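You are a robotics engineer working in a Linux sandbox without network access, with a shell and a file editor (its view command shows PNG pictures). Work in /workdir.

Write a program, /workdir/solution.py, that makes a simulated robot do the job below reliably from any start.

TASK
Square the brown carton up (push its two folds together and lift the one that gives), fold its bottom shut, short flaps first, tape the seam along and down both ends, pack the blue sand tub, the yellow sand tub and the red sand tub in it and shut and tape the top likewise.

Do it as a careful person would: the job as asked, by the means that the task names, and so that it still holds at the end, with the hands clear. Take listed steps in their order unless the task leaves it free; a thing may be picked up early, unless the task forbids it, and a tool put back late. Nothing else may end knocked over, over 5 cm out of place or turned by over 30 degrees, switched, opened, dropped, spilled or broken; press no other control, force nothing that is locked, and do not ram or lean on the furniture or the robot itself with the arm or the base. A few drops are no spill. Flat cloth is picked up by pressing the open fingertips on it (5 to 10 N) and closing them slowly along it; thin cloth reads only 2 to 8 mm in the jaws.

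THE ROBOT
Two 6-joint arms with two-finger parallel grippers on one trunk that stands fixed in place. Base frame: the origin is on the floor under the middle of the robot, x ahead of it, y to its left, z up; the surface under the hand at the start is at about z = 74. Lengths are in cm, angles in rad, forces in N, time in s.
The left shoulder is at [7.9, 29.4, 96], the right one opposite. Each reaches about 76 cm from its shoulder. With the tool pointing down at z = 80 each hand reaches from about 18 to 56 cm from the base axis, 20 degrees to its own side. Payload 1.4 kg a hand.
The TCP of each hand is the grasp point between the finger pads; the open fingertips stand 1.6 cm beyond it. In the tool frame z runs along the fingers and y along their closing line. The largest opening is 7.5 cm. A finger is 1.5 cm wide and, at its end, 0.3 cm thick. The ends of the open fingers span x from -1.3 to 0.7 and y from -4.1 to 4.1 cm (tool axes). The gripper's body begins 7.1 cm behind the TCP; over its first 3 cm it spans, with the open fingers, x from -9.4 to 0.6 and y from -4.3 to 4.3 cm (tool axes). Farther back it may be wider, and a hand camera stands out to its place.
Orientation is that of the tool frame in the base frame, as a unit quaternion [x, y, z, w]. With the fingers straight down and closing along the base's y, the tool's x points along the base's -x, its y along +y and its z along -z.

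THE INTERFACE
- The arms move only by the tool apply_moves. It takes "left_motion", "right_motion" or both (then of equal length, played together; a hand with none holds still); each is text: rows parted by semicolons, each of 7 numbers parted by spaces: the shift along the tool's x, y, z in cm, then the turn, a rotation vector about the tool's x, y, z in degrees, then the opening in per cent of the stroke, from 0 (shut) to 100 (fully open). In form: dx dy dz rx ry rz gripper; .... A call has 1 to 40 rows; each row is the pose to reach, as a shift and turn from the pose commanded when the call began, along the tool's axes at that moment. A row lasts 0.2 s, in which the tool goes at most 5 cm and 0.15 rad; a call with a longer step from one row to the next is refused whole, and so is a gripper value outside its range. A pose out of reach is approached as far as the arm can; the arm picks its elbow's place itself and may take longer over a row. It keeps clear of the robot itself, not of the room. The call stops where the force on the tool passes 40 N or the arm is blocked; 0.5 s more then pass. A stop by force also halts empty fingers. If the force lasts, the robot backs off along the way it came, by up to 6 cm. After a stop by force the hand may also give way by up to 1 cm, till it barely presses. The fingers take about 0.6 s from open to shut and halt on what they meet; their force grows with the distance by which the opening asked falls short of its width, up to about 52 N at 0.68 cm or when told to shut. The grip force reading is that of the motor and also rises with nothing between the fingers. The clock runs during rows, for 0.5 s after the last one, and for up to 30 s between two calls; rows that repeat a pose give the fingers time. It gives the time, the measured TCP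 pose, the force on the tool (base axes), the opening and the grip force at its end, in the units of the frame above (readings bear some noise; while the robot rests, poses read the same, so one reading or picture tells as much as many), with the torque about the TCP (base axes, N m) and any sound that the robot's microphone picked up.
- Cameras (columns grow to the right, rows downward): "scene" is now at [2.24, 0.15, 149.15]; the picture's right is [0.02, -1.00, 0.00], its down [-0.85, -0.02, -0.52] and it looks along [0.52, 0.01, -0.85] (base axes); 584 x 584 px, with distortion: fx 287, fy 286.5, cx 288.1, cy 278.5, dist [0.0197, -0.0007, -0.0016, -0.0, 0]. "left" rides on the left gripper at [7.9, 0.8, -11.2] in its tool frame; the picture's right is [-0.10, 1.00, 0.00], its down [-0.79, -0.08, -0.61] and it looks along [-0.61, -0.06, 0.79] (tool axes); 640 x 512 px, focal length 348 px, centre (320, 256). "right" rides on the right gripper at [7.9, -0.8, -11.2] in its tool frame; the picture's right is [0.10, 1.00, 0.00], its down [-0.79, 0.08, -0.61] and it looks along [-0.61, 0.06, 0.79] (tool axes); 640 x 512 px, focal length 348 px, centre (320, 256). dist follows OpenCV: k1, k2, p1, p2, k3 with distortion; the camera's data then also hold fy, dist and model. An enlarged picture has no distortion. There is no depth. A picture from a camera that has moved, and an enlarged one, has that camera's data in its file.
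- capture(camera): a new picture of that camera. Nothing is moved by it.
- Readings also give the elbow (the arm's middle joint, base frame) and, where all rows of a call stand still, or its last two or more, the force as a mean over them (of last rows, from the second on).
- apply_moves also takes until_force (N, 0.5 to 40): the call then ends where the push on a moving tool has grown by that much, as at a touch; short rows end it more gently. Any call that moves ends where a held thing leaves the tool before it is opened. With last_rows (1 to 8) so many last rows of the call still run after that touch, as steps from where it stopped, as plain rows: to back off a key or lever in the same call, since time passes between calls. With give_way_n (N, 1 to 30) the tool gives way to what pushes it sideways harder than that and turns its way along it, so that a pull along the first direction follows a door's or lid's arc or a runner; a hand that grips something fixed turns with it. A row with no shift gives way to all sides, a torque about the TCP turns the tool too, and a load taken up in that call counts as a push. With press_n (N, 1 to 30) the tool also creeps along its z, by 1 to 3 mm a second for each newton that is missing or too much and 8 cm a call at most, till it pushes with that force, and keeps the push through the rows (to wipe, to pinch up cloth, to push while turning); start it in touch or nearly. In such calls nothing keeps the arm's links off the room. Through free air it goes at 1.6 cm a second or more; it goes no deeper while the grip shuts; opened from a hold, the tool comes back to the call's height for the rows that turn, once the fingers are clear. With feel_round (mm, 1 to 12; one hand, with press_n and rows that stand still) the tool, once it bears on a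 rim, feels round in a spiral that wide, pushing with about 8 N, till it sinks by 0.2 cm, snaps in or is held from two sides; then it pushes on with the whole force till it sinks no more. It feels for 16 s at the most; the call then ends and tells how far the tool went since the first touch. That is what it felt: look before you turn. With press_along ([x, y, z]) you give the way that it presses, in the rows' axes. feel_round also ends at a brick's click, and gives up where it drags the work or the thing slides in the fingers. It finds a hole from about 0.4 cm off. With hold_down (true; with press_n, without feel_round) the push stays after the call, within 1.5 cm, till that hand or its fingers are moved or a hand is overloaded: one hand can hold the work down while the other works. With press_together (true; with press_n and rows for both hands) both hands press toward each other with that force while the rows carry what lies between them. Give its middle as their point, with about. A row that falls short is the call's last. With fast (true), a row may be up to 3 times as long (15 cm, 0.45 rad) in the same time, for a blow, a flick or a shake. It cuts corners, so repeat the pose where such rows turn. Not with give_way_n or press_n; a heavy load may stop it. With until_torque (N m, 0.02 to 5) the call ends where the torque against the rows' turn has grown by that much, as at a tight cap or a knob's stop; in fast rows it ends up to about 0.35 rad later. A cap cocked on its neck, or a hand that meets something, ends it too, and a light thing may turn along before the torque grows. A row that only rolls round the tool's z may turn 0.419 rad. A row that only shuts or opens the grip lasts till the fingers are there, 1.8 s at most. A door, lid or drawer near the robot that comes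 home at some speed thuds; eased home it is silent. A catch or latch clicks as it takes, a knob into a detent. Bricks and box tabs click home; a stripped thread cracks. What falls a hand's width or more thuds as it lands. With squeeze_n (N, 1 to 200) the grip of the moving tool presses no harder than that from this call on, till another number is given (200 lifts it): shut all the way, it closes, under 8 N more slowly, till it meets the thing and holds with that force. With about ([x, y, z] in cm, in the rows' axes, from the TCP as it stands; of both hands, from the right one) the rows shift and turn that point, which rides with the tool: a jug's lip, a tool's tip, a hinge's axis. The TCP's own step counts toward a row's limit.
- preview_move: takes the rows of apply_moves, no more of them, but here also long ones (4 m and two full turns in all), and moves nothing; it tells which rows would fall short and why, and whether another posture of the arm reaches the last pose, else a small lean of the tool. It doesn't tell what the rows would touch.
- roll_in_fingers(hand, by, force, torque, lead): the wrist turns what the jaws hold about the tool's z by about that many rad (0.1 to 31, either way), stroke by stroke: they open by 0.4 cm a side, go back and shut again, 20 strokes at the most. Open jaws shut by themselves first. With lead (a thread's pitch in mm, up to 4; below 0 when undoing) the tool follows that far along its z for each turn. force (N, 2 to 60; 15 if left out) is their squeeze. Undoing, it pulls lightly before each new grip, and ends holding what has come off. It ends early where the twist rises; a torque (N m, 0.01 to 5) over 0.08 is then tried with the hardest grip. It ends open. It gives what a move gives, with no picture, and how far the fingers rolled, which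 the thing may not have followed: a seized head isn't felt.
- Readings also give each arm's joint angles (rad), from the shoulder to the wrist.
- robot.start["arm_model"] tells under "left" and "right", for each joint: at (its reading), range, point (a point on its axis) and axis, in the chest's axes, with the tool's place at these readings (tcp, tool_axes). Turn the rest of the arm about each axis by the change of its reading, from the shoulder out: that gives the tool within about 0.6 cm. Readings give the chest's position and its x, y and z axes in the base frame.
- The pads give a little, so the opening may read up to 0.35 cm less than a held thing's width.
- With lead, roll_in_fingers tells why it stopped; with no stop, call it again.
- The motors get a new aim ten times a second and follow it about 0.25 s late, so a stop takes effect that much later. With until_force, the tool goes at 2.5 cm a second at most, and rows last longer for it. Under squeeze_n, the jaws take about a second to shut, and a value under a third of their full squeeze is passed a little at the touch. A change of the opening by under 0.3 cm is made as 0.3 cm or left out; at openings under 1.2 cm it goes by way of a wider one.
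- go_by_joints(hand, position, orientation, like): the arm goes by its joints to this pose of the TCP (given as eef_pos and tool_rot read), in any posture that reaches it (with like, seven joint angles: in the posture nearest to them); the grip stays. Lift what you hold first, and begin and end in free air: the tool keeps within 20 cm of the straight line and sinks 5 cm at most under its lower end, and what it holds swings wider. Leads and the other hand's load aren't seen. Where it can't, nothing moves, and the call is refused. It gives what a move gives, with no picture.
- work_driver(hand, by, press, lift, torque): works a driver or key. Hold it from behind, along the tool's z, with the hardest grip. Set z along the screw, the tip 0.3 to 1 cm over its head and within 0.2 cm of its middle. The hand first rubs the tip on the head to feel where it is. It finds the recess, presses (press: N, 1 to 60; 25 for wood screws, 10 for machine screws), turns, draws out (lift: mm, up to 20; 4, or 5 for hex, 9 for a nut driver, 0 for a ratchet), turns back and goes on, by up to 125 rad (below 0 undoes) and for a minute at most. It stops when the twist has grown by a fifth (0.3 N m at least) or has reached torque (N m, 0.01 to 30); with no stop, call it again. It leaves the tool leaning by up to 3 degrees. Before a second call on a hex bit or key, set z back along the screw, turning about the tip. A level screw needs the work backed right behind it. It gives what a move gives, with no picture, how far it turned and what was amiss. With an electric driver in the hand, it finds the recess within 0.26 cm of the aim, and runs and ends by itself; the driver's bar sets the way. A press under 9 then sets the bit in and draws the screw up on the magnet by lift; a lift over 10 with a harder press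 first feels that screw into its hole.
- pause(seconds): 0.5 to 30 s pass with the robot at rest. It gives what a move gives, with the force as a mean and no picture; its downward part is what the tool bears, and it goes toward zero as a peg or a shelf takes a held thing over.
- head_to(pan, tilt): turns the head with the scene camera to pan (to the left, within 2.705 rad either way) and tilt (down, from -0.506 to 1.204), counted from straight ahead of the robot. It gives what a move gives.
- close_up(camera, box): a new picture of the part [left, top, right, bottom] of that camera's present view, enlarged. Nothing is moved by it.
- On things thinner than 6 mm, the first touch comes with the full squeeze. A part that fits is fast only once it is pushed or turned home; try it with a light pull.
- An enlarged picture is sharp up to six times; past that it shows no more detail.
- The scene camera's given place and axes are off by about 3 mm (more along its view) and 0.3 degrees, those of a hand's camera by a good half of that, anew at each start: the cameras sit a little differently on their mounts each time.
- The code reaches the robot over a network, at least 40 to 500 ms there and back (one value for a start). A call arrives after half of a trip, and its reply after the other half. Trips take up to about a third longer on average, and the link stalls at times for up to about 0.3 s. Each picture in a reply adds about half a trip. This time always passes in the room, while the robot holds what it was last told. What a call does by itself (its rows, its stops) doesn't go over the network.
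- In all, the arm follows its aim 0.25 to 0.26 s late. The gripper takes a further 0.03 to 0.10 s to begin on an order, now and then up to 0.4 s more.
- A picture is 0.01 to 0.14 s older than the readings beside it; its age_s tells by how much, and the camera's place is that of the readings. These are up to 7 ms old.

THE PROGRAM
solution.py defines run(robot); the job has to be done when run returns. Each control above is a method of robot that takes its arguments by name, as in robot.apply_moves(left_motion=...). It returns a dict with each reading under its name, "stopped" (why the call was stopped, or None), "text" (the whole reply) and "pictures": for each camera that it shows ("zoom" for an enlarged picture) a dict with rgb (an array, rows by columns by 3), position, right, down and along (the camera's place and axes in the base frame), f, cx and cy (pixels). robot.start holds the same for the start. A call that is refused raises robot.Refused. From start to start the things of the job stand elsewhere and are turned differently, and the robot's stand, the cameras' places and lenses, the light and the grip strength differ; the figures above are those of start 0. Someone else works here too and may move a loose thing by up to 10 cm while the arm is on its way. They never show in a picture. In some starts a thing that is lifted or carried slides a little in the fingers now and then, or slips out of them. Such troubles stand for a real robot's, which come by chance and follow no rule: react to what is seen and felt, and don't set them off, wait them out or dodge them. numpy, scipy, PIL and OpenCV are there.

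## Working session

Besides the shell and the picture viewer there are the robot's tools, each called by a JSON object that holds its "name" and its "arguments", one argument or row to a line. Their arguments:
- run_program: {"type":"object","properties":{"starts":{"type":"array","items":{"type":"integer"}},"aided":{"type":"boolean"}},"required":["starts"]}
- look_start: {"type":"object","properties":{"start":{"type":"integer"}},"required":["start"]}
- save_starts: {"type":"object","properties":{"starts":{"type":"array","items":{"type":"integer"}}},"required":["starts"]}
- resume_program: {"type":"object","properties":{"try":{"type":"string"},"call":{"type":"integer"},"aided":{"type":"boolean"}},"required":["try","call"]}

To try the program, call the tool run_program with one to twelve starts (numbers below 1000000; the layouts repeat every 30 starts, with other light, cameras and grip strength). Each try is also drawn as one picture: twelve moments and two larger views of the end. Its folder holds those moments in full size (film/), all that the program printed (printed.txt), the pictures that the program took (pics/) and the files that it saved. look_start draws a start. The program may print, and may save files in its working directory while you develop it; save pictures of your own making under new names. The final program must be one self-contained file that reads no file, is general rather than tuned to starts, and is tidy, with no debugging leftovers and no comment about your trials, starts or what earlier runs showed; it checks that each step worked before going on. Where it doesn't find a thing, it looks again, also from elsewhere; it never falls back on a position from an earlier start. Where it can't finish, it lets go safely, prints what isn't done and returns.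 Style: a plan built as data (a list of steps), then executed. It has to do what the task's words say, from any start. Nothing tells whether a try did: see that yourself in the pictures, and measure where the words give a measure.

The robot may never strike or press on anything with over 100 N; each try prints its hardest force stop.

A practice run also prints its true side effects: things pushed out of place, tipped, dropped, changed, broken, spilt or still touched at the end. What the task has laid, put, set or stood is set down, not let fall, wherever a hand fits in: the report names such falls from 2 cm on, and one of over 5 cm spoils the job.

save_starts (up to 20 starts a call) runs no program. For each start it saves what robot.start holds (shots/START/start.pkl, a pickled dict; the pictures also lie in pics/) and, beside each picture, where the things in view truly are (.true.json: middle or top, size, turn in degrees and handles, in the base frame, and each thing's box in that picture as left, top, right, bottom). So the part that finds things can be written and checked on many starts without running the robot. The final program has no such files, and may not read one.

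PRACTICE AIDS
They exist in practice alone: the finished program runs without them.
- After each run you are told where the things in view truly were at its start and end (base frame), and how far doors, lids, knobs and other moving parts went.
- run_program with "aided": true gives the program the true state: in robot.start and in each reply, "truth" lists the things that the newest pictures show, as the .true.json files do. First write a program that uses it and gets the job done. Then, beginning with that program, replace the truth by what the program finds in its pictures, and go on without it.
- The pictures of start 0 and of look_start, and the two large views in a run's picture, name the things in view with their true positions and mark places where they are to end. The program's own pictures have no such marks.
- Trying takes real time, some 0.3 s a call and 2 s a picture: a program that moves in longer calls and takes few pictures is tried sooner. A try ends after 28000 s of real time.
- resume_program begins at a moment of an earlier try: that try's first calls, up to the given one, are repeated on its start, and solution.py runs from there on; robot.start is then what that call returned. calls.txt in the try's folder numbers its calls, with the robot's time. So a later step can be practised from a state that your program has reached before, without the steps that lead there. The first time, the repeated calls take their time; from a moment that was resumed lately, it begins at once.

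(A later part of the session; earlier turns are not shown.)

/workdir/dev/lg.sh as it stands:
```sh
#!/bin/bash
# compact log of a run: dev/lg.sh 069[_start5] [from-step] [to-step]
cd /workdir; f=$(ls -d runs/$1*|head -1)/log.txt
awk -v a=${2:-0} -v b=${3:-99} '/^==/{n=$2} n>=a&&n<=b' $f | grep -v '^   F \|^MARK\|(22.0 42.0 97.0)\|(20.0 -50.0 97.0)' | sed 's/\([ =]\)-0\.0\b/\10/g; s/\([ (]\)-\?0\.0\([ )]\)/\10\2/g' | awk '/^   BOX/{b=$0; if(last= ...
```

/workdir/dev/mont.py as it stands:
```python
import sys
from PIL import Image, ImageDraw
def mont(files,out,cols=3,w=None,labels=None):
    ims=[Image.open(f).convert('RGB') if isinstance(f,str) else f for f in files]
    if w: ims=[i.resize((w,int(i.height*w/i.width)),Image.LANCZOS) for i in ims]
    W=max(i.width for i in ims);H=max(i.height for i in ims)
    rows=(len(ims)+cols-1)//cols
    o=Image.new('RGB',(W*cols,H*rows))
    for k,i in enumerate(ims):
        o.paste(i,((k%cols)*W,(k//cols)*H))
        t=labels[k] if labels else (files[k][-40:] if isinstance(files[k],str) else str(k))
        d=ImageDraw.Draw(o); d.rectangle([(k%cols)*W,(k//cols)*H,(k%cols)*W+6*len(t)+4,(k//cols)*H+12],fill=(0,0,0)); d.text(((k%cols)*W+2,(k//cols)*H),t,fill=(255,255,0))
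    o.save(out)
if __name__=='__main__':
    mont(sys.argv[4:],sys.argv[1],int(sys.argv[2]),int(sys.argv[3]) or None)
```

```bash
cd /workdir && cat src/c_see.py src/c_work.py
```

```text
# ---------------------------------------------------------------- seeing

def cuboid(centre, half, axes=np.eye(3)):
    return centre + np.array(list(product((-1, 1), repeat=3))) * half @ axes


def cylinder(centre, radius, height):
    return np.array([centre + radius * toward(a) + z * Z for a in range(0, 360, 15) for z in (-height / 2, height / 2)])


def paint(canvas, pixels):
    cv2.fillConvexPoly(canvas, cv2.convexHull(np.round(pixels * 16).astype(np.int32)), 255, cv2.LINE_8, 4)


def paint_balls(canvas, view, balls, corner=(0, 0)):
    balls = balls[(balls[:, :3] - view.p) @ view.R[2] > 10]
    for pixel, radius in zip(view.pixel(balls[:, :3]) - corner, balls[:, 3] * view.scale(balls[:, :3])):
        cv2.circle(canvas, (int(pixel[0]), int(pixel[1])), int(radius), 255, -1)


def silhouette(view, parts, balls=()):
    canvas = np.zeros(view.rgb.shape[:2], np.uint8)
    for part in parts:
        paint(canvas, view.pixel(part))
    for some in balls:
        paint_balls(canvas, view, some)
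    return canvas


def log_colour(view):
    return np.log(cv2.GaussianBlur(view.rgb.astype(np.float32), (0, 0), 0.8) + 4)


def table_colour(view):
    """The table is the coolest colour in front of the robot; all others are judged against it, whatever the light."""
    samples = view.sample(log_colour(view), np.array([[(x, y, TABLE) for x in range(42, 66, 2) for y in range(-45, 25, 2)]]))[0]
    return np.median(samples[np.argsort(samples[:, 0] - samples[:, 2])[:len(samples) * 3 // 10]], 0)


class Colours:
    """What each pixel of a picture seems to show."""

    def __init__(self, view, table):
        r, g, b = np.moveaxis(log_colour(view) - table, 2, 0)
        self.light = (r + g) / 2
        self.red = r - g > 0.85
        self.reddish = self.red | (r - g > 0.4) & (g - b < 0.6 * (r - g))
        self.yellowish = (g - b > 0.55) & (r - g < 0.48 * (g - b))
        self.yellow = self.yellowish & (r - g < 0.34 * (g - b))
        self.blue = b - g > 0.4
        self.bluish = b - g > 0.15
        self.brown = (r - b > 0.42) & ~self.red & ~self.yellowish
        self.orange = self.brown & (r - b > 1.05) & (r - g > 0.4) & (self.light > -0.9)
        self.table = (np.abs(r - b) < 0.3) & (self.light > -0.35)
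        self.dark = (r - b < 0.42) & (self.light < -0.35)

    def lid(self, colour):
        return dict(blue=self.blue, yellow=self.yellow, red=self.red)[colour]

    def tub(self, colour):
        return dict(blue=self.bluish, yellow=self.yellowish, red=self.reddish)[colour]


def evidence_within(view, evidence, parts):
    """Evidence is 1 where a thing seems to be, -1 where it is not, and 0 where that cannot be told."""
    inside = silhouette(view, parts)
    return cv2.mean(evidence, inside)[0] * cv2.countNonZero(inside)


def outline_misfit(view, evidence, parts):
    return 1 - evidence_within(view, evidence, parts) / (np.maximum(evidence, 0).sum() + 1)


def fit_outline(view, evidence, shape, guesses, steps, penalty=lambda x: 0):
    """The values for which the convex parts of shape(values) cover most of the evidence, and the share that does not fit."""
    total = np.maximum(evidence, 0).sum() + 1

    def misfit(x):
        return 1 - evidence_within(view, evidence, shape(x)) / total + penalty(x)

    def descend(x, size, rounds):
        options = dict(initial_simplex=np.vstack([x, x + size * np.diag(steps)]), maxfev=rounds * len(x), xatol=0.03, fatol=1e-4)
        return minimize(misfit, x, method='Nelder-Mead', options=options)

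    best = min((descend(x, 1.5, 25) for x in sorted(guesses, key=misfit)[:3]), key=lambda fit: fit.fun)
    for size in (-1, 0.4):
        best = descend(best.x, size, 45)
    return best.x, best.fun


def evidence_of(mask, hidden):
    return np.where(hidden, 0, np.where(mask, 1, -1)).astype(np.float32)


def plan_view(view, image, z, x_range, y_range, cell=0.25):
    """An image laid out on a level plane, and the place of each of its cells."""
    x, y = np.meshgrid(np.arange(*x_range, cell), np.arange(*y_range, cell), indexing='ij')
    places = np.stack([x, y, np.full_like(x, z)], -1)
    return view.sample(image.astype(np.float32), places), places


def largest_patch(mask, least=1):
    labels, count = ndimage.label(ndimage.binary_opening(mask, iterations=least))
    if not count:
        raise Trouble('nothing of the colour sought is in view')
    return labels == 1 + np.bincount(labels.ravel())[1:].argmax()


# The carton's stances: which way its long walls' width and its open end point, and how high its middle is.
FLAT, LYING, LYING_TAPED, BOTTOM_UP, UPRIGHT = 'flat', 'lying', 'lying with its bottom shut', 'bottom up', 'upright'
SKEWS = {FLAT: 2, LYING: 90, LYING_TAPED: 90, BOTTOM_UP: 90, UPRIGHT: 90}
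NEAR, FAR, LEFT, RIGHT = range(4)


def carton_axes(stance, x, y, yaw, skew):
    """The carton's middle, and the directions of its long walls, of its short walls and toward its working end."""
    s, n = toward(yaw), toward(yaw - 90)
    if stance in (BOTTOM_UP, UPRIGHT):
        return vec(x, y, TABLE + HALF_HEIGHT + (FLAP + 0.1 if stance == BOTTOM_UP else BOARD)), s, sin(skew) * n - cos(skew) * s, Z
    across = sin(skew) * Z - cos(skew) * s
    return vec(x, y, TABLE + BOARD) + HALF_WIDTH * across, s, across, -n


def carton_flaps(middle, s, across, up, angles):
    """The corners of the near, far, left and right flap at one end: two at the crease, then two at the free edge."""
    over, beside = unit(across - s * (across @ s)), unit(s - across * (across @ s))
    long = [(side * HALF_WIDTH * across, -side * over, 10.7 * s, HALF_HEIGHT) for side in (-1, 1)]
    short = [(side * HALF_LENGTH * s, -side * beside, 7.2 * across, HALF_HEIGHT - BOARD) for side in (1, -1)]
    flaps = []
    for (wall, inward, half, height), angle in zip(long + short, angles):
        crease = middle + wall - BOARD / 2 * inward + height * up
        edge = crease + FLAP * (cos(angle) * up + sin(angle) * inward)
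        flaps.append(np.array([crease - half, crease + half, edge + half, edge - half]))
    return flaps


def carton_shape(stance, values):
    """Values: x, y, yaw, the angle between long and short walls, and the angles of the four flaps at the working end."""
    middle, s, across, up = carton_axes(stance, *values[:4])
    walls = cuboid(middle, (END, SIDE, HALF_HEIGHT), np.array([s, across, up])) if stance != FLAT else \
        cuboid(middle, (HALF_LENGTH + HALF_WIDTH, 0.55, HALF_HEIGHT), np.array([s, Z, up]))
    parts = [walls] + carton_flaps(middle, s, across, up, values[4:])
    if stance in (FLAT, LYING, BOTTOM_UP):
        parts += carton_flaps(middle, s, across, -up, (0, 0, 0, 0))
    return parts


def in_sight(eye, points, sheets):
    """Which points no sheet hides; a sheet is a parallelogram."""
    free = np.ones(len(points), bool)
    for a, b, _, d in sheets:
        normal = np.cross(b - a, d - a)
        share = (a - eye) @ normal / ((points - eye) @ normal + 1e-9)
        place = (eye + share[:, None] * (points - eye) - a) @ np.linalg.pinv(np.array([b - a, d - a]))
        free &= (share > 0.995) | (np.abs(place - 0.5).max(1) > 0.5)
    return free


def flap_angles(view, light, evidence, stance, values, which):
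    """The angles at which the flaps' free edges lie best on edges in the picture."""
    slope = np.dstack([cv2.Sobel(light, cv2.CV_32F, *order) for order in ((1, 0), (0, 1))]) * (evidence != 0)[..., None]
    axes = carton_axes(stance, *values[:4])
    walls = [np.array([a, b, b - 10 * axes[3], a - 10 * axes[3]]) for a, b, _, _ in carton_flaps(*axes, values[4:])]
    along = np.linspace(0.1, 0.97, 24)[:, None]

    def merit(angles, k):
        flaps = carton_flaps(*axes, angles)
        a, b, c, d = flaps.pop(k)
        total = 0
        for begin, end in ((a, d), (b, c), (d, c)):
            points = begin + along * (end - begin)
            way = unit(np.diff(view.pixel([begin, end]), axis=0)[0])
            aside = np.cross(unit(end - begin), unit(begin - view.p))
            band = points + np.array([-0.15, 0, 0.15])[:, None, None] * unit(aside)
            strength = np.minimum(np.abs(view.sample(slope, band) @ (-way[1], way[0])).max(0) / 0.3, 1)
            astray = view.sample(evidence, band).max(0) < -0.9
            total += np.mean((strength - 0.35 - 2 * astray) * in_sight(view.p, points, walls + flaps))
        return total + evidence_within(view, evidence, carton_shape(stance, np.r_[values[:4], angles])) / view.scale(axes[0]) ** 2 / 15

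    angles = np.array(values[4:], float)
    for k in which + which[:-1]:
        options = np.tile(angles, (32, 1))
        options[:, k] = np.linspace(-32, 92, 32)
        angles = max(options, key=partial(merit, k=k))
    return angles


def tub_shape(lid, axes=np.eye(3)):
    """A tub's lid and its body, turned about its middle to these axes."""
    parts = cylinder((TUB_HEIGHT / 2 - 0.45) * Z, TUB_RADIUS, 0.9), cylinder(vec(0, 0, 0), TUB_RADIUS - 0.15, TUB_HEIGHT)
    return [lid - TUB_HEIGHT / 2 * Z + part @ axes.T for part in parts]


def gun_shape(hub, axes):
    """The roll and the handle of a gun with these axes (columns: toward its head, to its left, up)."""
    return [hub + part @ axes.T for part in (cylinder(vec(0, 0, 0.1), 5.33, 5), cuboid(vec(-12.3, -2.6, 0), (6.6, 1.1, 1.05)))]


def head_shape(hub, axes):
    """The roll, and the tape that runs from it round the roller."""
    strand = np.vstack([cylinder(ROLLER, ROLLER_RADIUS, 4.8), cuboid(vec(4.5, 0.5, 0), (0.1, 0.1, 2.4))])
    return [gun_shape(hub, axes)[0], hub + strand @ axes.T]


# ---------------------------------------------------------------- finding the things

PARKING = dict(left=Way(vec(22, 42, 97), lean(35, 20)), right=Way(vec(20, -50, 97), lean(-45, 10)))
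HEAD_POSES = ((-0.35, 0.95), (-0.65, 0.85), (0.0, 0.85))
BOARDS_BEHIND = 41


class Job:
    """What is known of the things, and the places chosen for the work."""

    def __init__(self, robot):
        self.rig = Rig(robot)
        self.table = self.edge = self.right_end = None
        self.stance, self.carton, self.box = FLAT, np.zeros(8), None
        self.gun = self.gun_home = self.gun_rest = self.grasp = None
        self.flat = self.bench = self.taping = None

    @property
    def flaps(self):
        return self.carton[4:]

    def expect(self, stance=None, box=None, flaps=None):
        """Note how the carton now stands, so that it is looked for there and the arms keep clear of it."""
        self.stance = stance or self.stance
        if box:
            self.carton[:4] = *box.centre[:2], box.yaw, SKEWS[self.stance]
        if flaps is not None:
            self.flaps[:] = flaps
        x, y, yaw, skew = self.carton[:4]
        self.box = Box(vec(x, y, TABLE) if self.stance == FLAT else carton_axes(self.stance, x, y, yaw, skew)[0], yaw)
        corners = np.vstack(carton_shape(self.stance, self.carton)) @ turn(Z, yaw)
        low, high = corners.min(0), corners.max(0)
        self.rig.blocks['carton'] = Block(turn(Z, yaw) @ (low + high) / 2, yaw, (high - low) / 2)


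def park(job, *hands):
    """Take the hands out of the scene camera's view of the work."""
    for hand in hands or HANDS:
        arm = job.rig.arms[hand]
        arm.point = TIP
        if norm(arm.goal() - PARKING[hand].p) > 1:
            job.rig.travel(arm, PARKING[hand])


def glance(job, point=None, radius=None):
    """A picture of the scene or of a part of it, its colours, and the pixels that the arms hide."""
    view = job.rig.look() if point is None else job.rig.zoom(point, radius)
    hidden = silhouette(view, [], [arm.balls(arm.q) + (0, 0, 0, 0.8) for arm in job.rig.arms.values()]) > 0
    return view, Colours(view, job.table), hidden


def search(job, find):
    """Find a thing; where that fails, look again with the head turned elsewhere."""
    try:
        for pose in HEAD_POSES:
            job.rig.face(*pose)
            try:
                return find()
            except Trouble as trouble:
                log('   SEARCH', pose, trouble)  #DEV
                failure = trouble
        raise failure
    finally:
        job.rig.face(*HEAD_POSES[0])


def table_patch(job, view, mask, z, least):
    """The places of the largest patch of a colour on the table."""
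    image, places = plan_view(view, mask, z, (job.edge + 0.5, job.edge + BOARDS_BEHIND), (job.right_end + 6, 40))
    return places[largest_patch(ndimage.binary_fill_holes(image > 0.5), least)]


def see_table(job):
    job.table = table_colour(job.rig.look())
    view, colours, hidden = glance(job)
    image, places = plan_view(view, colours.table & ~hidden, TABLE, (22, 75), (-100, 40), 0.5)
    top = ndimage.binary_opening(image > 0.5, iterations=2)
    if top.mean() < 0.1:
        raise Trouble('the table is not found')
    job.edge = np.percentile(places[top.argmax(0), 0, 0][top.any(0) & (places[0, :, 1] > -60)], 30) + 1.2
    job.right_end = places[top & (places[..., 0] > job.edge + 15)][:, 1].min()
    job.rig.blocks['table'] = Block(vec(job.edge + 50, 0, TABLE - 10), 0, vec(50, 120, 10))
    job.rig.blocks['boards'] = Block(vec(job.edge + BOARDS_BEHIND + 17, 0, TABLE), 0, vec(20, 120, 60))


def see_tray(job):
    view, colours, hidden = glance(job)
    middle, size, yaw = cv2.minAreaRect(table_patch(job, view, colours.dark & ~hidden, TABLE + 0.8, 3)[:, :2].astype(np.float32))
    if not 15 < min(size) <= max(size) < 24:
        raise Trouble('the tray is not found')
    job.rig.blocks['tray'] = Block(level(middle, TABLE), yaw, vec(size[0] / 2 - 0.3, size[1] / 2 - 0.3, 1.2))
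    dev_seen('order tray', middle)  #DEV


def tub_block(lid):
    return Block(lid - TUB_HEIGHT / 2 * Z, 0, vec(2.4, 2.4, TUB_HEIGHT / 2))


def on_tray(job, place, margin=0.0):
    tray = job.rig.blocks['tray']
    return bool((np.abs((place - tray.centre) @ turn(Z, tray.yaw)) < tray.half - margin)[:2].all())


def find_lid(view, colours, colour, hidden, z, x_range, y_range):
    """The middle of the patch that is most like a tub of this colour and no part of a yellow cloth, or None.

    A tub that has fallen over may show only two bands of its colour, with its label between them.
    """
    radius = np.hypot(*np.mgrid[-16:17, -16:17]) / 4
    cloth = plan_view(view, colours.yellowish, z - 0.4, x_range, y_range)[0]
    for mask, depth, bridge, least in ((colours.lid(colour), 0.4, 0, 0.7), (colours.tub(colour), 1.6, 1.6, 0.65)):
        image, places = plan_view(view, mask & ~hidden, z - depth, x_range, y_range)
        image = cv2.morphologyEx(image, cv2.MORPH_CLOSE, np.uint8(radius <= bridge))
        disc, ring = (cv2.filter2D(m, -1, zone / zone.sum(), borderType=cv2.BORDER_CONSTANT)
                      for m, zone in ((image, radius < 2.4), (np.maximum(image, cloth), (radius > 3.2) & (radius < 4))))
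        likeness = disc - ring
        best = places[np.unravel_index(likeness.argmax(), likeness.shape)]
        DEV.setdefault('like', []).append(round(float(likeness.max()), 2))  #DEV
        if likeness.max() > least:
            return level(places[(image > 0.5) & (np.linalg.norm(places - best, axis=2) < 3.6)].mean(0), z)


def gun_outline(job, view):
    """The pixels that the tape gun covers where it was last seen lying."""
    if 'gun' not in job.rig.blocks:
        return np.zeros(view.rgb.shape[:2], bool)
    return silhouette(view, [], [np.c_[job.gun.hub + GUN_BALLS[:, :3] @ turn(Z, job.gun.yaw).T, GUN_BALLS[:, 3] + 0.5]]) > 0


def see_tub(job, colour):
    """The middle of the top of a tub's lid."""
    def find():
        view, colours, _ = glance(job)
        for z in (TABLE + TUB_HEIGHT + TRAY_FLOOR, TABLE + TUB_HEIGHT):
            lid = find_lid(view, colours, colour, gun_outline(job, view), z,
                           (job.edge - 3, job.edge + BOARDS_BEHIND - 3), (job.right_end + 15, 45))
            if lid is None:
                raise Trouble('the %s tub is not found' % colour)
            if on_tray(job, lid):
                break
        return lid

    lid = search(job, find)
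    job.rig.blocks[colour] = tub_block(lid)
    dev_seen(colour + ' sand tub', lid)  #DEV
    return lid


def table_top(job, view):
    """The pixels of the table between its edge and the boards behind."""
    outline = product((job.edge + 0.5, job.edge + BOARDS_BEHIND), np.linspace(job.right_end + 10, 40, 20), [TABLE])
    return silhouette(view, [list(outline)]) > 0


def fit_gun(job, view, colours, hidden, guesses):
    mask = colours.orange | colours.red
    near = (silhouette(view, [cylinder(guesses[0].hub, 22, 4)]) > 0) & (colours.red | ~mask | table_top(job, view))
    evidence = evidence_of(mask, hidden | ~near | colours.brown & ~mask)
    (x, y, yaw), misfit = fit_outline(view, evidence, lambda v: gun_shape(level(v, GUN_HEIGHT), turn(Z, v[2])),
                                      [vec(*gun.hub[:2], gun.yaw) for gun in guesses], (0.7, 0.7, 5))
    log('   GUN %.1f %.1f yaw %.1f misfit %.2f' % (x, y, yaw, misfit))  #DEV
    dev_overlay('gun', view, evidence, gun_shape(vec(x, y, GUN_HEIGHT), turn(Z, yaw)))  #DEV
    if misfit > 0.45:
        raise Trouble('the tape gun is not found')
    return Gun(vec(x, y, GUN_HEIGHT), wrap(yaw))


def see_gun(job):
    def look(*where):
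        view, colours, hidden = glance(job, *where)
        return view, colours, hidden | (silhouette(view, carton_shape(job.stance, job.carton) if job.box else []) > 0)

    def find():
        view, colours, hidden = look()
        hub = level(table_patch(job, view, (colours.orange | colours.red) & ~hidden, TABLE + 4, 12).mean(0), GUN_HEIGHT)
        return fit_gun(job, *look(hub - 5 * X, 24), [Gun(hub, yaw) for yaw in range(-180, 180, 15)])

    job.gun = search(job, find)
    job.rig.blocks['gun'] = gun_block(job.gun)
    dev_seen('red tape gun', job.rig.blocks['gun'].centre, job.gun.yaw)  #DEV
    return job.gun


def carton_evidence(job, view, colours, hidden):
    """Tape, the table's wooden edge and the pictures on the boards are brown too, so they count for little."""
    evidence = evidence_of(colours.brown, hidden | gun_outline(job, view) | colours.red | colours.yellowish | colours.blue)
    evidence[(evidence > 0) & (colours.orange | ~table_top(job, view))] = 0.02
    return evidence


def fit_carton(job, view, evidence, stance, guesses):
    return fit_outline(view, evidence, partial(carton_shape, stance), guesses, (1, 1, 4, 4, 10, 10, 10, 10),
                       lambda v: ((v[3] - SKEWS[stance]) / 200) ** 2 + 1e-4 * np.abs(v[4:] - job.flaps).sum())


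def carton_guesses(job, view, evidence, stance):
    spot = np.argwhere(largest_patch(evidence > 0.5, 3)).mean(0)[::-1]
    guesses = [np.r_[job.carton[:3], SKEWS[stance], job.flaps]] if job.box else []
    for yaw in range(45, 180, 15):
        guess = np.r_[0, 0, yaw, SKEWS[stance], job.flaps]
        offset = np.vstack(carton_shape(stance, guess)).mean(0)
        guess[:2] = (view.on_level(spot, offset[2]) - offset)[:2]
        guesses.append(guess)
    return guesses


def see_box(job, stances=(), scan=()):
    """Find the carton in one of these stances, and measure the flaps named in scan."""
    def find():
        view, colours, hidden = glance(job)
        brown = carton_evidence(job, view, colours, hidden) > 0.5
        view, colours, hidden = glance(job, table_patch(job, view, brown, TABLE + 6 * (job.stance != FLAT), 6).mean(0), 26)
        evidence = carton_evidence(job, view, colours, hidden)
        fits = {stance: fit_carton(job, view, evidence, stance, carton_guesses(job, view, evidence, stance))
                for stance in stances or [job.stance]}
        stance = min(fits, key=lambda stance: fits[stance][1])
        values = np.r_[fits[stance][0][:4], job.flaps]
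        if scan:
            values[4:] = flap_angles(view, colours.light, evidence, stance, values, scan)
        dev_carton(view, evidence, stance, values, fits.values())  #DEV
        if fits[stance][1] > 0.22:
            raise Trouble('the carton is not found')
        return stance, values

    job.stance, job.carton = search(job, find)
    job.expect()
    return job.box


def confirm_box(job):
    """With the hands about to touch it, make sure that the carton is still where it was seen."""
    view, colours, hidden = glance(job, job.rig.blocks['carton'].centre, 26)
    evidence = carton_evidence(job, view, colours, hidden)
    values, misfit = fit_carton(job, view, evidence, job.stance, [job.carton])
    gain = outline_misfit(view, evidence, carton_shape(job.stance, np.r_[job.carton[:4], values[4:]])) - misfit
    log('   CONFIRM', f1(values[:4] - job.carton[:4]), 'misfit %.2f gain %.2f' % (misfit, gain))  #DEV
    if gain > 0.06 and (norm(values[:2] - job.carton[:2]) > 1.3 or abs(values[2] - job.carton[2]) > 7):
        raise Trouble('the carton has been moved')


def free_spot(job, x, y, yaw, length, width):
    """The place nearest to (x, y), to the right of the tray, where an outline of these half sizes is clear of it."""
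    outline = [(a, b, 0) for a in np.linspace(-length, length, 13) for b in np.linspace(-width, width, 13)] @ turn(Z, yaw).T
    while job.rig.blocks['tray'].gap(np.c_[outline + (x, y, TABLE), np.zeros(len(outline))]).min() < 1.2:
        y -= 0.25
    return vec(x, y, TABLE)


def survey(job):
    """Find everything, and choose the places to work at."""
    job.rig.blocks['things'] = Block(vec(75, 0, TABLE), 0, vec(47, 120, 8))
    park(job)
    search(job, partial(see_table, job))
    search(job, partial(see_tray, job))
    job.gun_home = see_gun(job)
    for colour in COLOURS:
        see_tub(job, colour)
    flat = see_box(job)
    del job.rig.blocks['things']
    home = job.gun_home.hub
    y = max(-20.5, home[1] + 27.5)
    x = max(52, job.edge + 17)
    beside_gun = home[1] + np.interp(home[0] - x, (4, 9), (40.5, 35.5))
    job.flat = Box(free_spot(job, x, max(-19, beside_gun, min(flat.centre[1], -14)), 90, 11.4, 12.6), 90)
    x = max(46, job.edge + 10.5)
    yaw = 97 + 1.3 * (x - 46)
    job.bench = Box(free_spot(job, max(x, 51.1 + y / 4), y, yaw, END, SIDE + 1.5), yaw)
    job.taping = Box(free_spot(job, max(48, job.edge + 11), y, TAPING_YAW, END, SIDE), TAPING_YAW)
    hub = vec(max(53, job.edge + 14), job.taping.centre[1] - 24, GUN_HEIGHT)
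    job.gun_rest = Gun(hub, heading(hub - job.rig.right.points[0]) + 70)
    log('SPOTS', job.edge, job.right_end, f1(job.flat.centre), f1(job.bench.centre), f1(job.taping.centre))  #DEV


# Poses (x, y, z, azimuth, tilt, roll) in which the scene camera sees a hand's landmarks against the table.
SHOWING = dict(left=[(39, -24, 97, -20, 70, 85), (40, -25, 100, -95, 75, 0), (37, -19, 100, -90, 50, -85), (38, -21, 99, -80, 60, -100),
                     (52, -23, 91, -70, 75, -75), (54, -23, 90, -60, 75, -100), (49, -8, 99, -20, 70, -60), (51, -19, 87, 10, 70, -40)],
               right=[(48, -12, 91, 95, 60, 0), (43, -11, 96, 75, 75, -5), (44, -11, 90, 30, 70, -75), (44, -11, 97, 75, 75, 75),
                      (55, -14, 89, 85, 70, 105), (52, -21, 89, 75, 20, 65), (38, -13, 99, 15, 15, -15), (37, -31, 95, -45, 60, 55)])
TOUCHING = dict(left=((58, -70), (47, 0)), right=((47, 0), (20, 0)))


def on_flat(job, flat, hand):
    """A place on top of the flat carton, well inside the table's edge, for this hand's fingertips."""
    along, height, nearest = dict(left=(7, 0.87, 35), right=(-14, 1.25, 42))[hand]
    place = flat.centre + along * flat.s + height * Z
    return place + np.clip(max(job.edge + 5, nearest) - place[0], -4, 4) * flat.n


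def calibrate(job, hand):
    """The readings are off by centimetres, so show the hand to the scene camera and touch the flat carton with it."""
    rig, arm = job.rig, job.rig.arms[hand]
    shots, touches = [], []
    arm.point, arm.dq, arm.dp = TCP, np.zeros(6), np.zeros(3)
    arm.reckon_aim()
    for x, y, z, *angles in SHOWING[hand]:
        rig.travel(arm, Way(vec(x, y, z), lean(*angles), 100))
        rig.wait(0.5)
        p, R = arm.fk(arm.q)
        view, colours, _ = glance(job, p + R @ vec(2, 0, -5), 15)
        shots.append((view, colours.light, arm.q))
    fit_arm(arm, shots, touches)
    arm.reckon_aim()
    park(job, hand)
    place = on_flat(job, see_box(job), hand)
    for tilt, roll in TOUCHING[hand]:
        rig.travel(arm, Way(place + 4 * Z, lean(heading(place - arm.points[0]), tilt, roll), 0))
        confirm_box(job)
        rig.feel(arm, place + Z)
        touches.append((arm.q, place[2] - YIELD))
        rig.move(**{hand: [Way(arm.at(), force=NO_PUSH), Way(level(arm.at(), place[2] + 4))]})
    pickle.dump(([(v.__dict__, l, q) for v, l, q in shots], touches, arm.camera), open('cal_%s.pkl' % hand, 'wb'))  #DEV
    if fit_arm(arm, shots, touches) < 6:
        raise Trouble('the %s hand is not seen well enough' % hand)
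    arm.reckon_aim()
    park(job, hand)
```

```bash
cd /workdir && W=220 dev/lg.sh 100_start57 19 19 | head -40; grep -n "capture\|close_up" runs/100_start66/calls.txt | tail -32 | cut -c1-120; grep -n "capture" runs/100_start57/calls.txt | tail -22 | cut -c1-120; ls runs/100_start66/pics | grep -v json | grep "right\|left"; ls runs/100_start57/pics | grep -v json | grep "right\|left"
```

```text
== 19 pack the red tub
   SEEN red sand tub [0.93] (57.4 20.3) err (-1.1 -0.7)
   direct red -1.3
   pass red left (57.4 20.3 78.6) (37.7 6.0 78.2) 3
t946 l (57.4 20.3 83.6) e(0 0.1 0.2) w7.5 
   HAND tub (-0.6 1.3 0) cover 0.98
   LYING (0.1 0.1 240.6) 0.129 standing 0.068
t949 l (56.7 21.6 77.6) e(0 -0.1 0.3) w7.5 
t950 l (56.7 21.6 77.6) e(0.1 -0.1 0.3) w5.1 
t952 l (56.7 21.6 83.6) e(-0.2 0.1 -0.3) w5.1 
t955 l (37.7 6.0 82.2) e(-0.1 0.1 -0.3) w5.1 
t957 l (37.7 6.0 76.9) e(0.6 -0.3 1.0) w5.1 
t958 l (37.7 6.0 76.9) e(0 0.1 0.1) w7.5 
t959 l (37.7 6.0 83.2) e(-0.2 0.1 -0.3) w7.5 
   SEEN red sand tub [0.84, 0.84] (39.1 4.6) err (-0.7 -0.6)
   direct red 2.60311970484011
t974 r (41.6 6.3 83.1) e(0.1 0.1 0.3) w7.4 
t975 r (39.1 4.6 83.2) e(0.1 -0.1 -0.4) w7.4 
   HAND tub (2.7 -2.0 1.4) cover 0.61
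   LYING (0.8 0.1 160.6) 0.169 standing 0.461
TROUBLE the tub has been moved [('pack', 1853), ('fetch_tub', 1838), ('take_tub', 1772), ('find_tub', 1762)]
   BENT 0
   ANG Bbf=90 Btf=-11 Bw=92 fbf=90 ftf=-7 lbf=90 ltf=0 lw=88 rbf=90 rtf=-0 rw=88 [54.8, -13.2, 79.2] -87.0 90
   BOX upright (46.7 -14.2 93.2 91.5 -12.0 -4.0 0 0.0) misfit 0.04 err (-0.5 -0.4 0.1) yaw 0.4 skew 88
   ANG Bbf=90 Btf=-11 Bw=92 fbf=90 ftf=-7 lbf=90 ltf=0 lw=88 rbf=90 rtf=-0 rw=88 [54.8, -13.2, 79.2] -87.0 90
   PACKED red 0.0
t993 r (48.8 -17.1 97.4) e(0 0.0 0) w7.4 
   PACKED red 2.1
514:514 1112.8 s capture
515:515 1113.0 s close_up
516:516 1113.3 s capture
517:517 1113.4 s close_up
518:518 1113.7 s capture
519:519 1113.9 s close_up
522:522 1123.5 s close_up
526:526 1131.3 s capture
527:527 1131.4 s close_up
532:532 1147.8 s capture
533:533 1148.0 s close_up
534:534 1148.7 s capture
535:535 1148.8 s close_up
536:536 1149.5 s capture
537:537 1149.7 s close_up
539:539 1155.6 s capture
544:544 1167.5 s close_up
547:547 1172.0 s capture
548:548 1172.1 s close_up
551:551 1181.2 s close_up
568:568 1205.9 s close_up
579:579 1215.7 s close_up
594:594 1251.3 s capture
595:595 1251.4 s close_up
596:596 1252.1 s close_up
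597:597 1252.2 s capture
598:598 1252.4 s close_up
600:600 1258.8 s capture
611:611 1276.3 s capture
612:612 1276.4 s close_up
613:613 1276.7 s capture
614:614 1276.8 s close_up
434:434 985.6 s capture
438:438 993.1 s capture
440:440 999.5 s capture
463:463 1050.0 s capture
465:465 1051.7 s capture
480:480 1104.0 s capture
482:482 1105.3 s capture
492:492 1141.0 s capture
494:494 1142.2 s capture
496:496 1143.0 s capture
498:498 1143.8 s capture
506:506 1162.0 s capture
512:512 1177.9 s capture
514:514 1178.9 s capture
516:516 1180.0 s capture
519:519 1186.3 s capture
527:527 1203.1 s capture
573:573 1288.5 s capture
576:576 1290.0 s capture
579:579 1296.6 s capture
590:590 1315.1 s capture
592:592 1315.9 s capture
000_left.png
000_right.png
256_right.png
292_right.png
423_left.png
435_right.png
455_right.png
473_left.png
485_right.png
498_right.png
580_right.png
642_right.png
000_left.png
000_right.png
243_right.png
280_right.png
409_left.png
422_right.png
441_right.png
459_left.png
471_right.png
478_right.png
559_right.png
620_right.png
```

```bash
cd /workdir && ./py dev/mont.py tmp/m.png 2 1280 runs/100_start66/pics/485_right.png runs/100_start66/pics/498_right.png runs/100_start57/pics/471_right.png runs/100_start57/pics/478_right.png
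```

```text
(no output)
```

View /workdir/tmp/m.png

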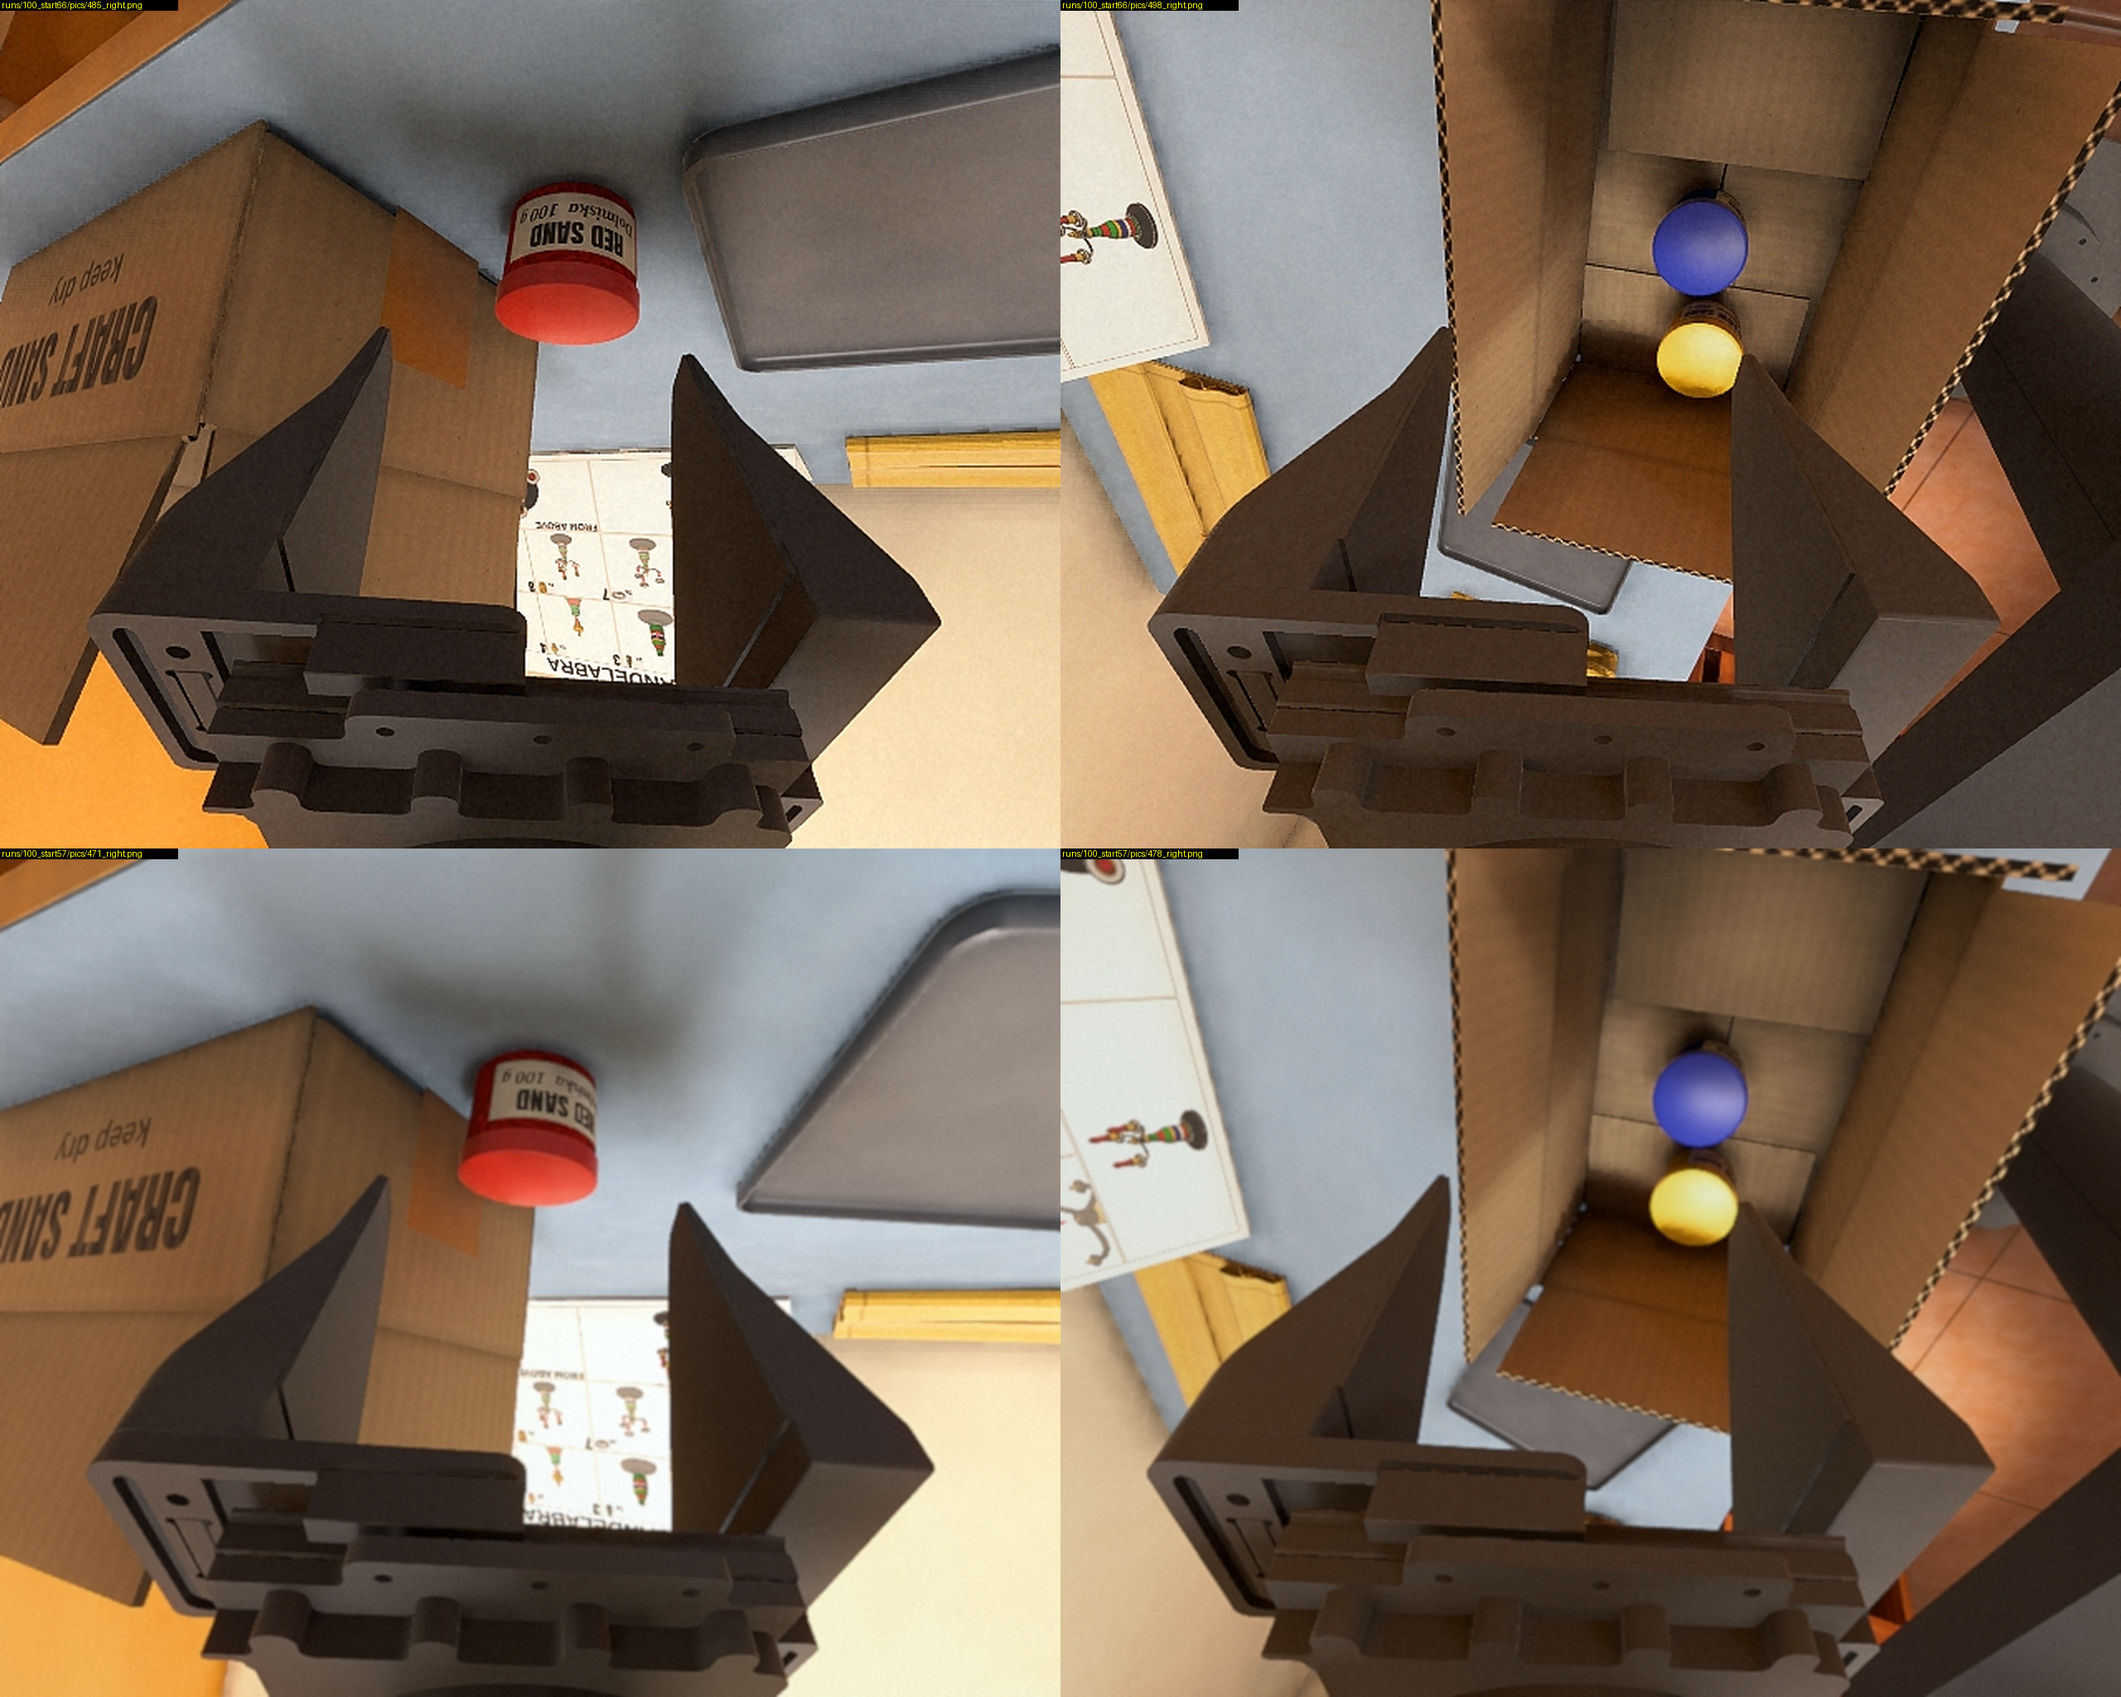

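```bash
cd /workdir && cat tmp/t.py | head -40; cat src/dev.py | head -80; sed -n 1,400p src/a_base.py | grep -n "class View" 
```

```text
import json,sys,glob,numpy as np,cv2,re
from PIL import Image
g={'__name__':'lib'}; exec(compile(open('/workdir/solution.py').read(),'s','exec'),g); globals().update(g)
def load(f):
    d=json.load(open(f[:-4]+'.json')); d['rgb']=np.array(Image.open(f).convert('RGB')); return View(d)
import pickle
for d in sorted(glob.glob('runs/09[678]_start*')):
    F=sorted(glob.glob(d+'/pics/*scene.png'))
    edge,re_=map(float,re.search(r'SPOTS (\S+) (\S+)',open(d.replace('098','097')+'/log.txt').read()).groups())
    row=[]
    for f in (F[8],F[-2]):
        v=load(f); c=Colours(v,table_colour(v)); hid=ndimage.binary_dilation(c.orange&~c.yellowish,iterations=8)
        hid=silhouette(v,[cuboid(vec(55,-58,76),(25,20,3))])>0
        for col in COLOURS:
            p=find_lid(v,c,col,hid,78.6,(edge-3,edge+38),(re_+15,45)); row.append('/'.join('%.2f'%x for x in g['DEV'].pop('like')))
    print(d[5:],*row)


# ---------------------------------------------------------------- DEV
import pickle, os, sys, traceback
LOG = open('log.txt', 'a', buffering=1) if __name__ != 'lib' else sys.stdout
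TRUTH = {}
DEV = dict(quiet=0, time=0, margin=9)


def log(*a):
    print(*a, file=LOG)


def dev_start(start):
    if 'arm_model' not in start:
        start = dict(start, arm_model=ARM0)
        start.setdefault('chest position', [0, 0, 96])
    if not all(h in start.get('pictures', {}) for h in HANDS):
        d = dict(rgb=0, position=[0, 0, 0], right=X, down=Y, along=Z, f=1, cx=0, cy=0)
        start = dict(start, pictures=dict(left=d, right=d))
    return start


def dev_read(rig, r):
    DEV['time'] = r.get('time', DEV['time']); DEV['rig'] = rig
    for x in r.get('truth') or []:
        TRUTH[x['name']] = x
    DEV['heard'] = ''.join(l[7:] for l in r.get('text', '').split('\n') if l.startswith('heard:'))
    if r.get('truth'): DEV['fresh'] = {x['name']: x for x in r['truth']}


def dev_row(arm, q, margin):
    if margin < DEV['margin']:
        DEV['margin'] = margin; DEV['margin_q'] = (arm.name[0], np.round(q, 2).tolist(), f1(arm.fk(q)[0]))


def dev_closest(arm, p, fit):
    a = math.degrees(norm(fit.fun[3:]) / 5)
    if a > DEV.get('bent', (0,))[0]: DEV['bent'] = (round(a, 1), arm.name[0], f1(p), np.round(fit.x, 2).tolist())


def f1(v):
    return '(' + ' '.join('%.1f' % x for x in v) + ')'


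def dev_moved(rig, part, r):
    extra = [l for l in r['text'].split('\n') if l and not l.startswith(('time', 'stops so far', 'stopped in', 'left_', 'right_', 'chest', 'head', 'left joints', 'right joints', 'truth'))]
    if not DEV['quiet'] or r['stopped'] or any(not e.startswith('heard') for e in extra):
        log('t%.0f' % r['time'], *['%s %s e%s%s w%.1f' % (a.name[0], f1(a.goal()), f1(a.at() - a.goal()), ' F' + f1(a.force) + 'lag %.1f*%.2f' % (norm(a.command[0] - a.fk(a.q)[0]), DEV['share'][a.name]) if a.force.any() else '', a.width) for a in part], r['stopped'] or '', *extra)


def dev_follow(rig, ways, row, extras):
    if not DEV.get('dry'):
        log('   F', *['%s miss %s extra %s' % (h[0], f1(w.p - rig.arms[h].at()), f1(extras[h])) for h, w in zip(ways, row)])


def angles():
    if not TRUTH: return
    ab = lambda n: ''.join(w[0].upper() if w == 'back' else w[0] for w in n.split()[2:])
    c = TRUTH.get('brown carton', {})
    log('   ANG', ' '.join('%s=%.0f' % (ab(n), t['now']) for n, t in sorted(TRUTH.items()) if 'now' in t), c.get('centre'), c.get('yaw'), c.get('tilt'))


def dev_trouble(e):
    log('TROUBLE', e, [(f.name, f.lineno) for f in traceback.extract_tb(e.__traceback__)][1:])
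    log('   BENT', *DEV.pop('bent', ()))
    if DEV.get('dry'): raise RuntimeError(e)
    DEV['quiet'] = 0
    try: DEV['rig'].zoom(vec(48, -22, 84), 32); angles()
    except Exception: pass


def mark(job, name):
    rig = job.rig
    log('MARK', name, DEV['time'])
    if DEV.get('bent', (0,))[0] > 1: log('   BENT', *DEV['bent'])
    DEV['bent'] = (0,)
    st = dict(job={k: v for k, v in job.__dict__.items() if k != 'rig'}, blocks=rig.blocks,
              arms={h: {k: getattr(a, k) for k in 'camera dq dp point command aim grip force q adrift'.split()} for h, a in rig.arms.items()})
    def plain(x):
268:class View:
```

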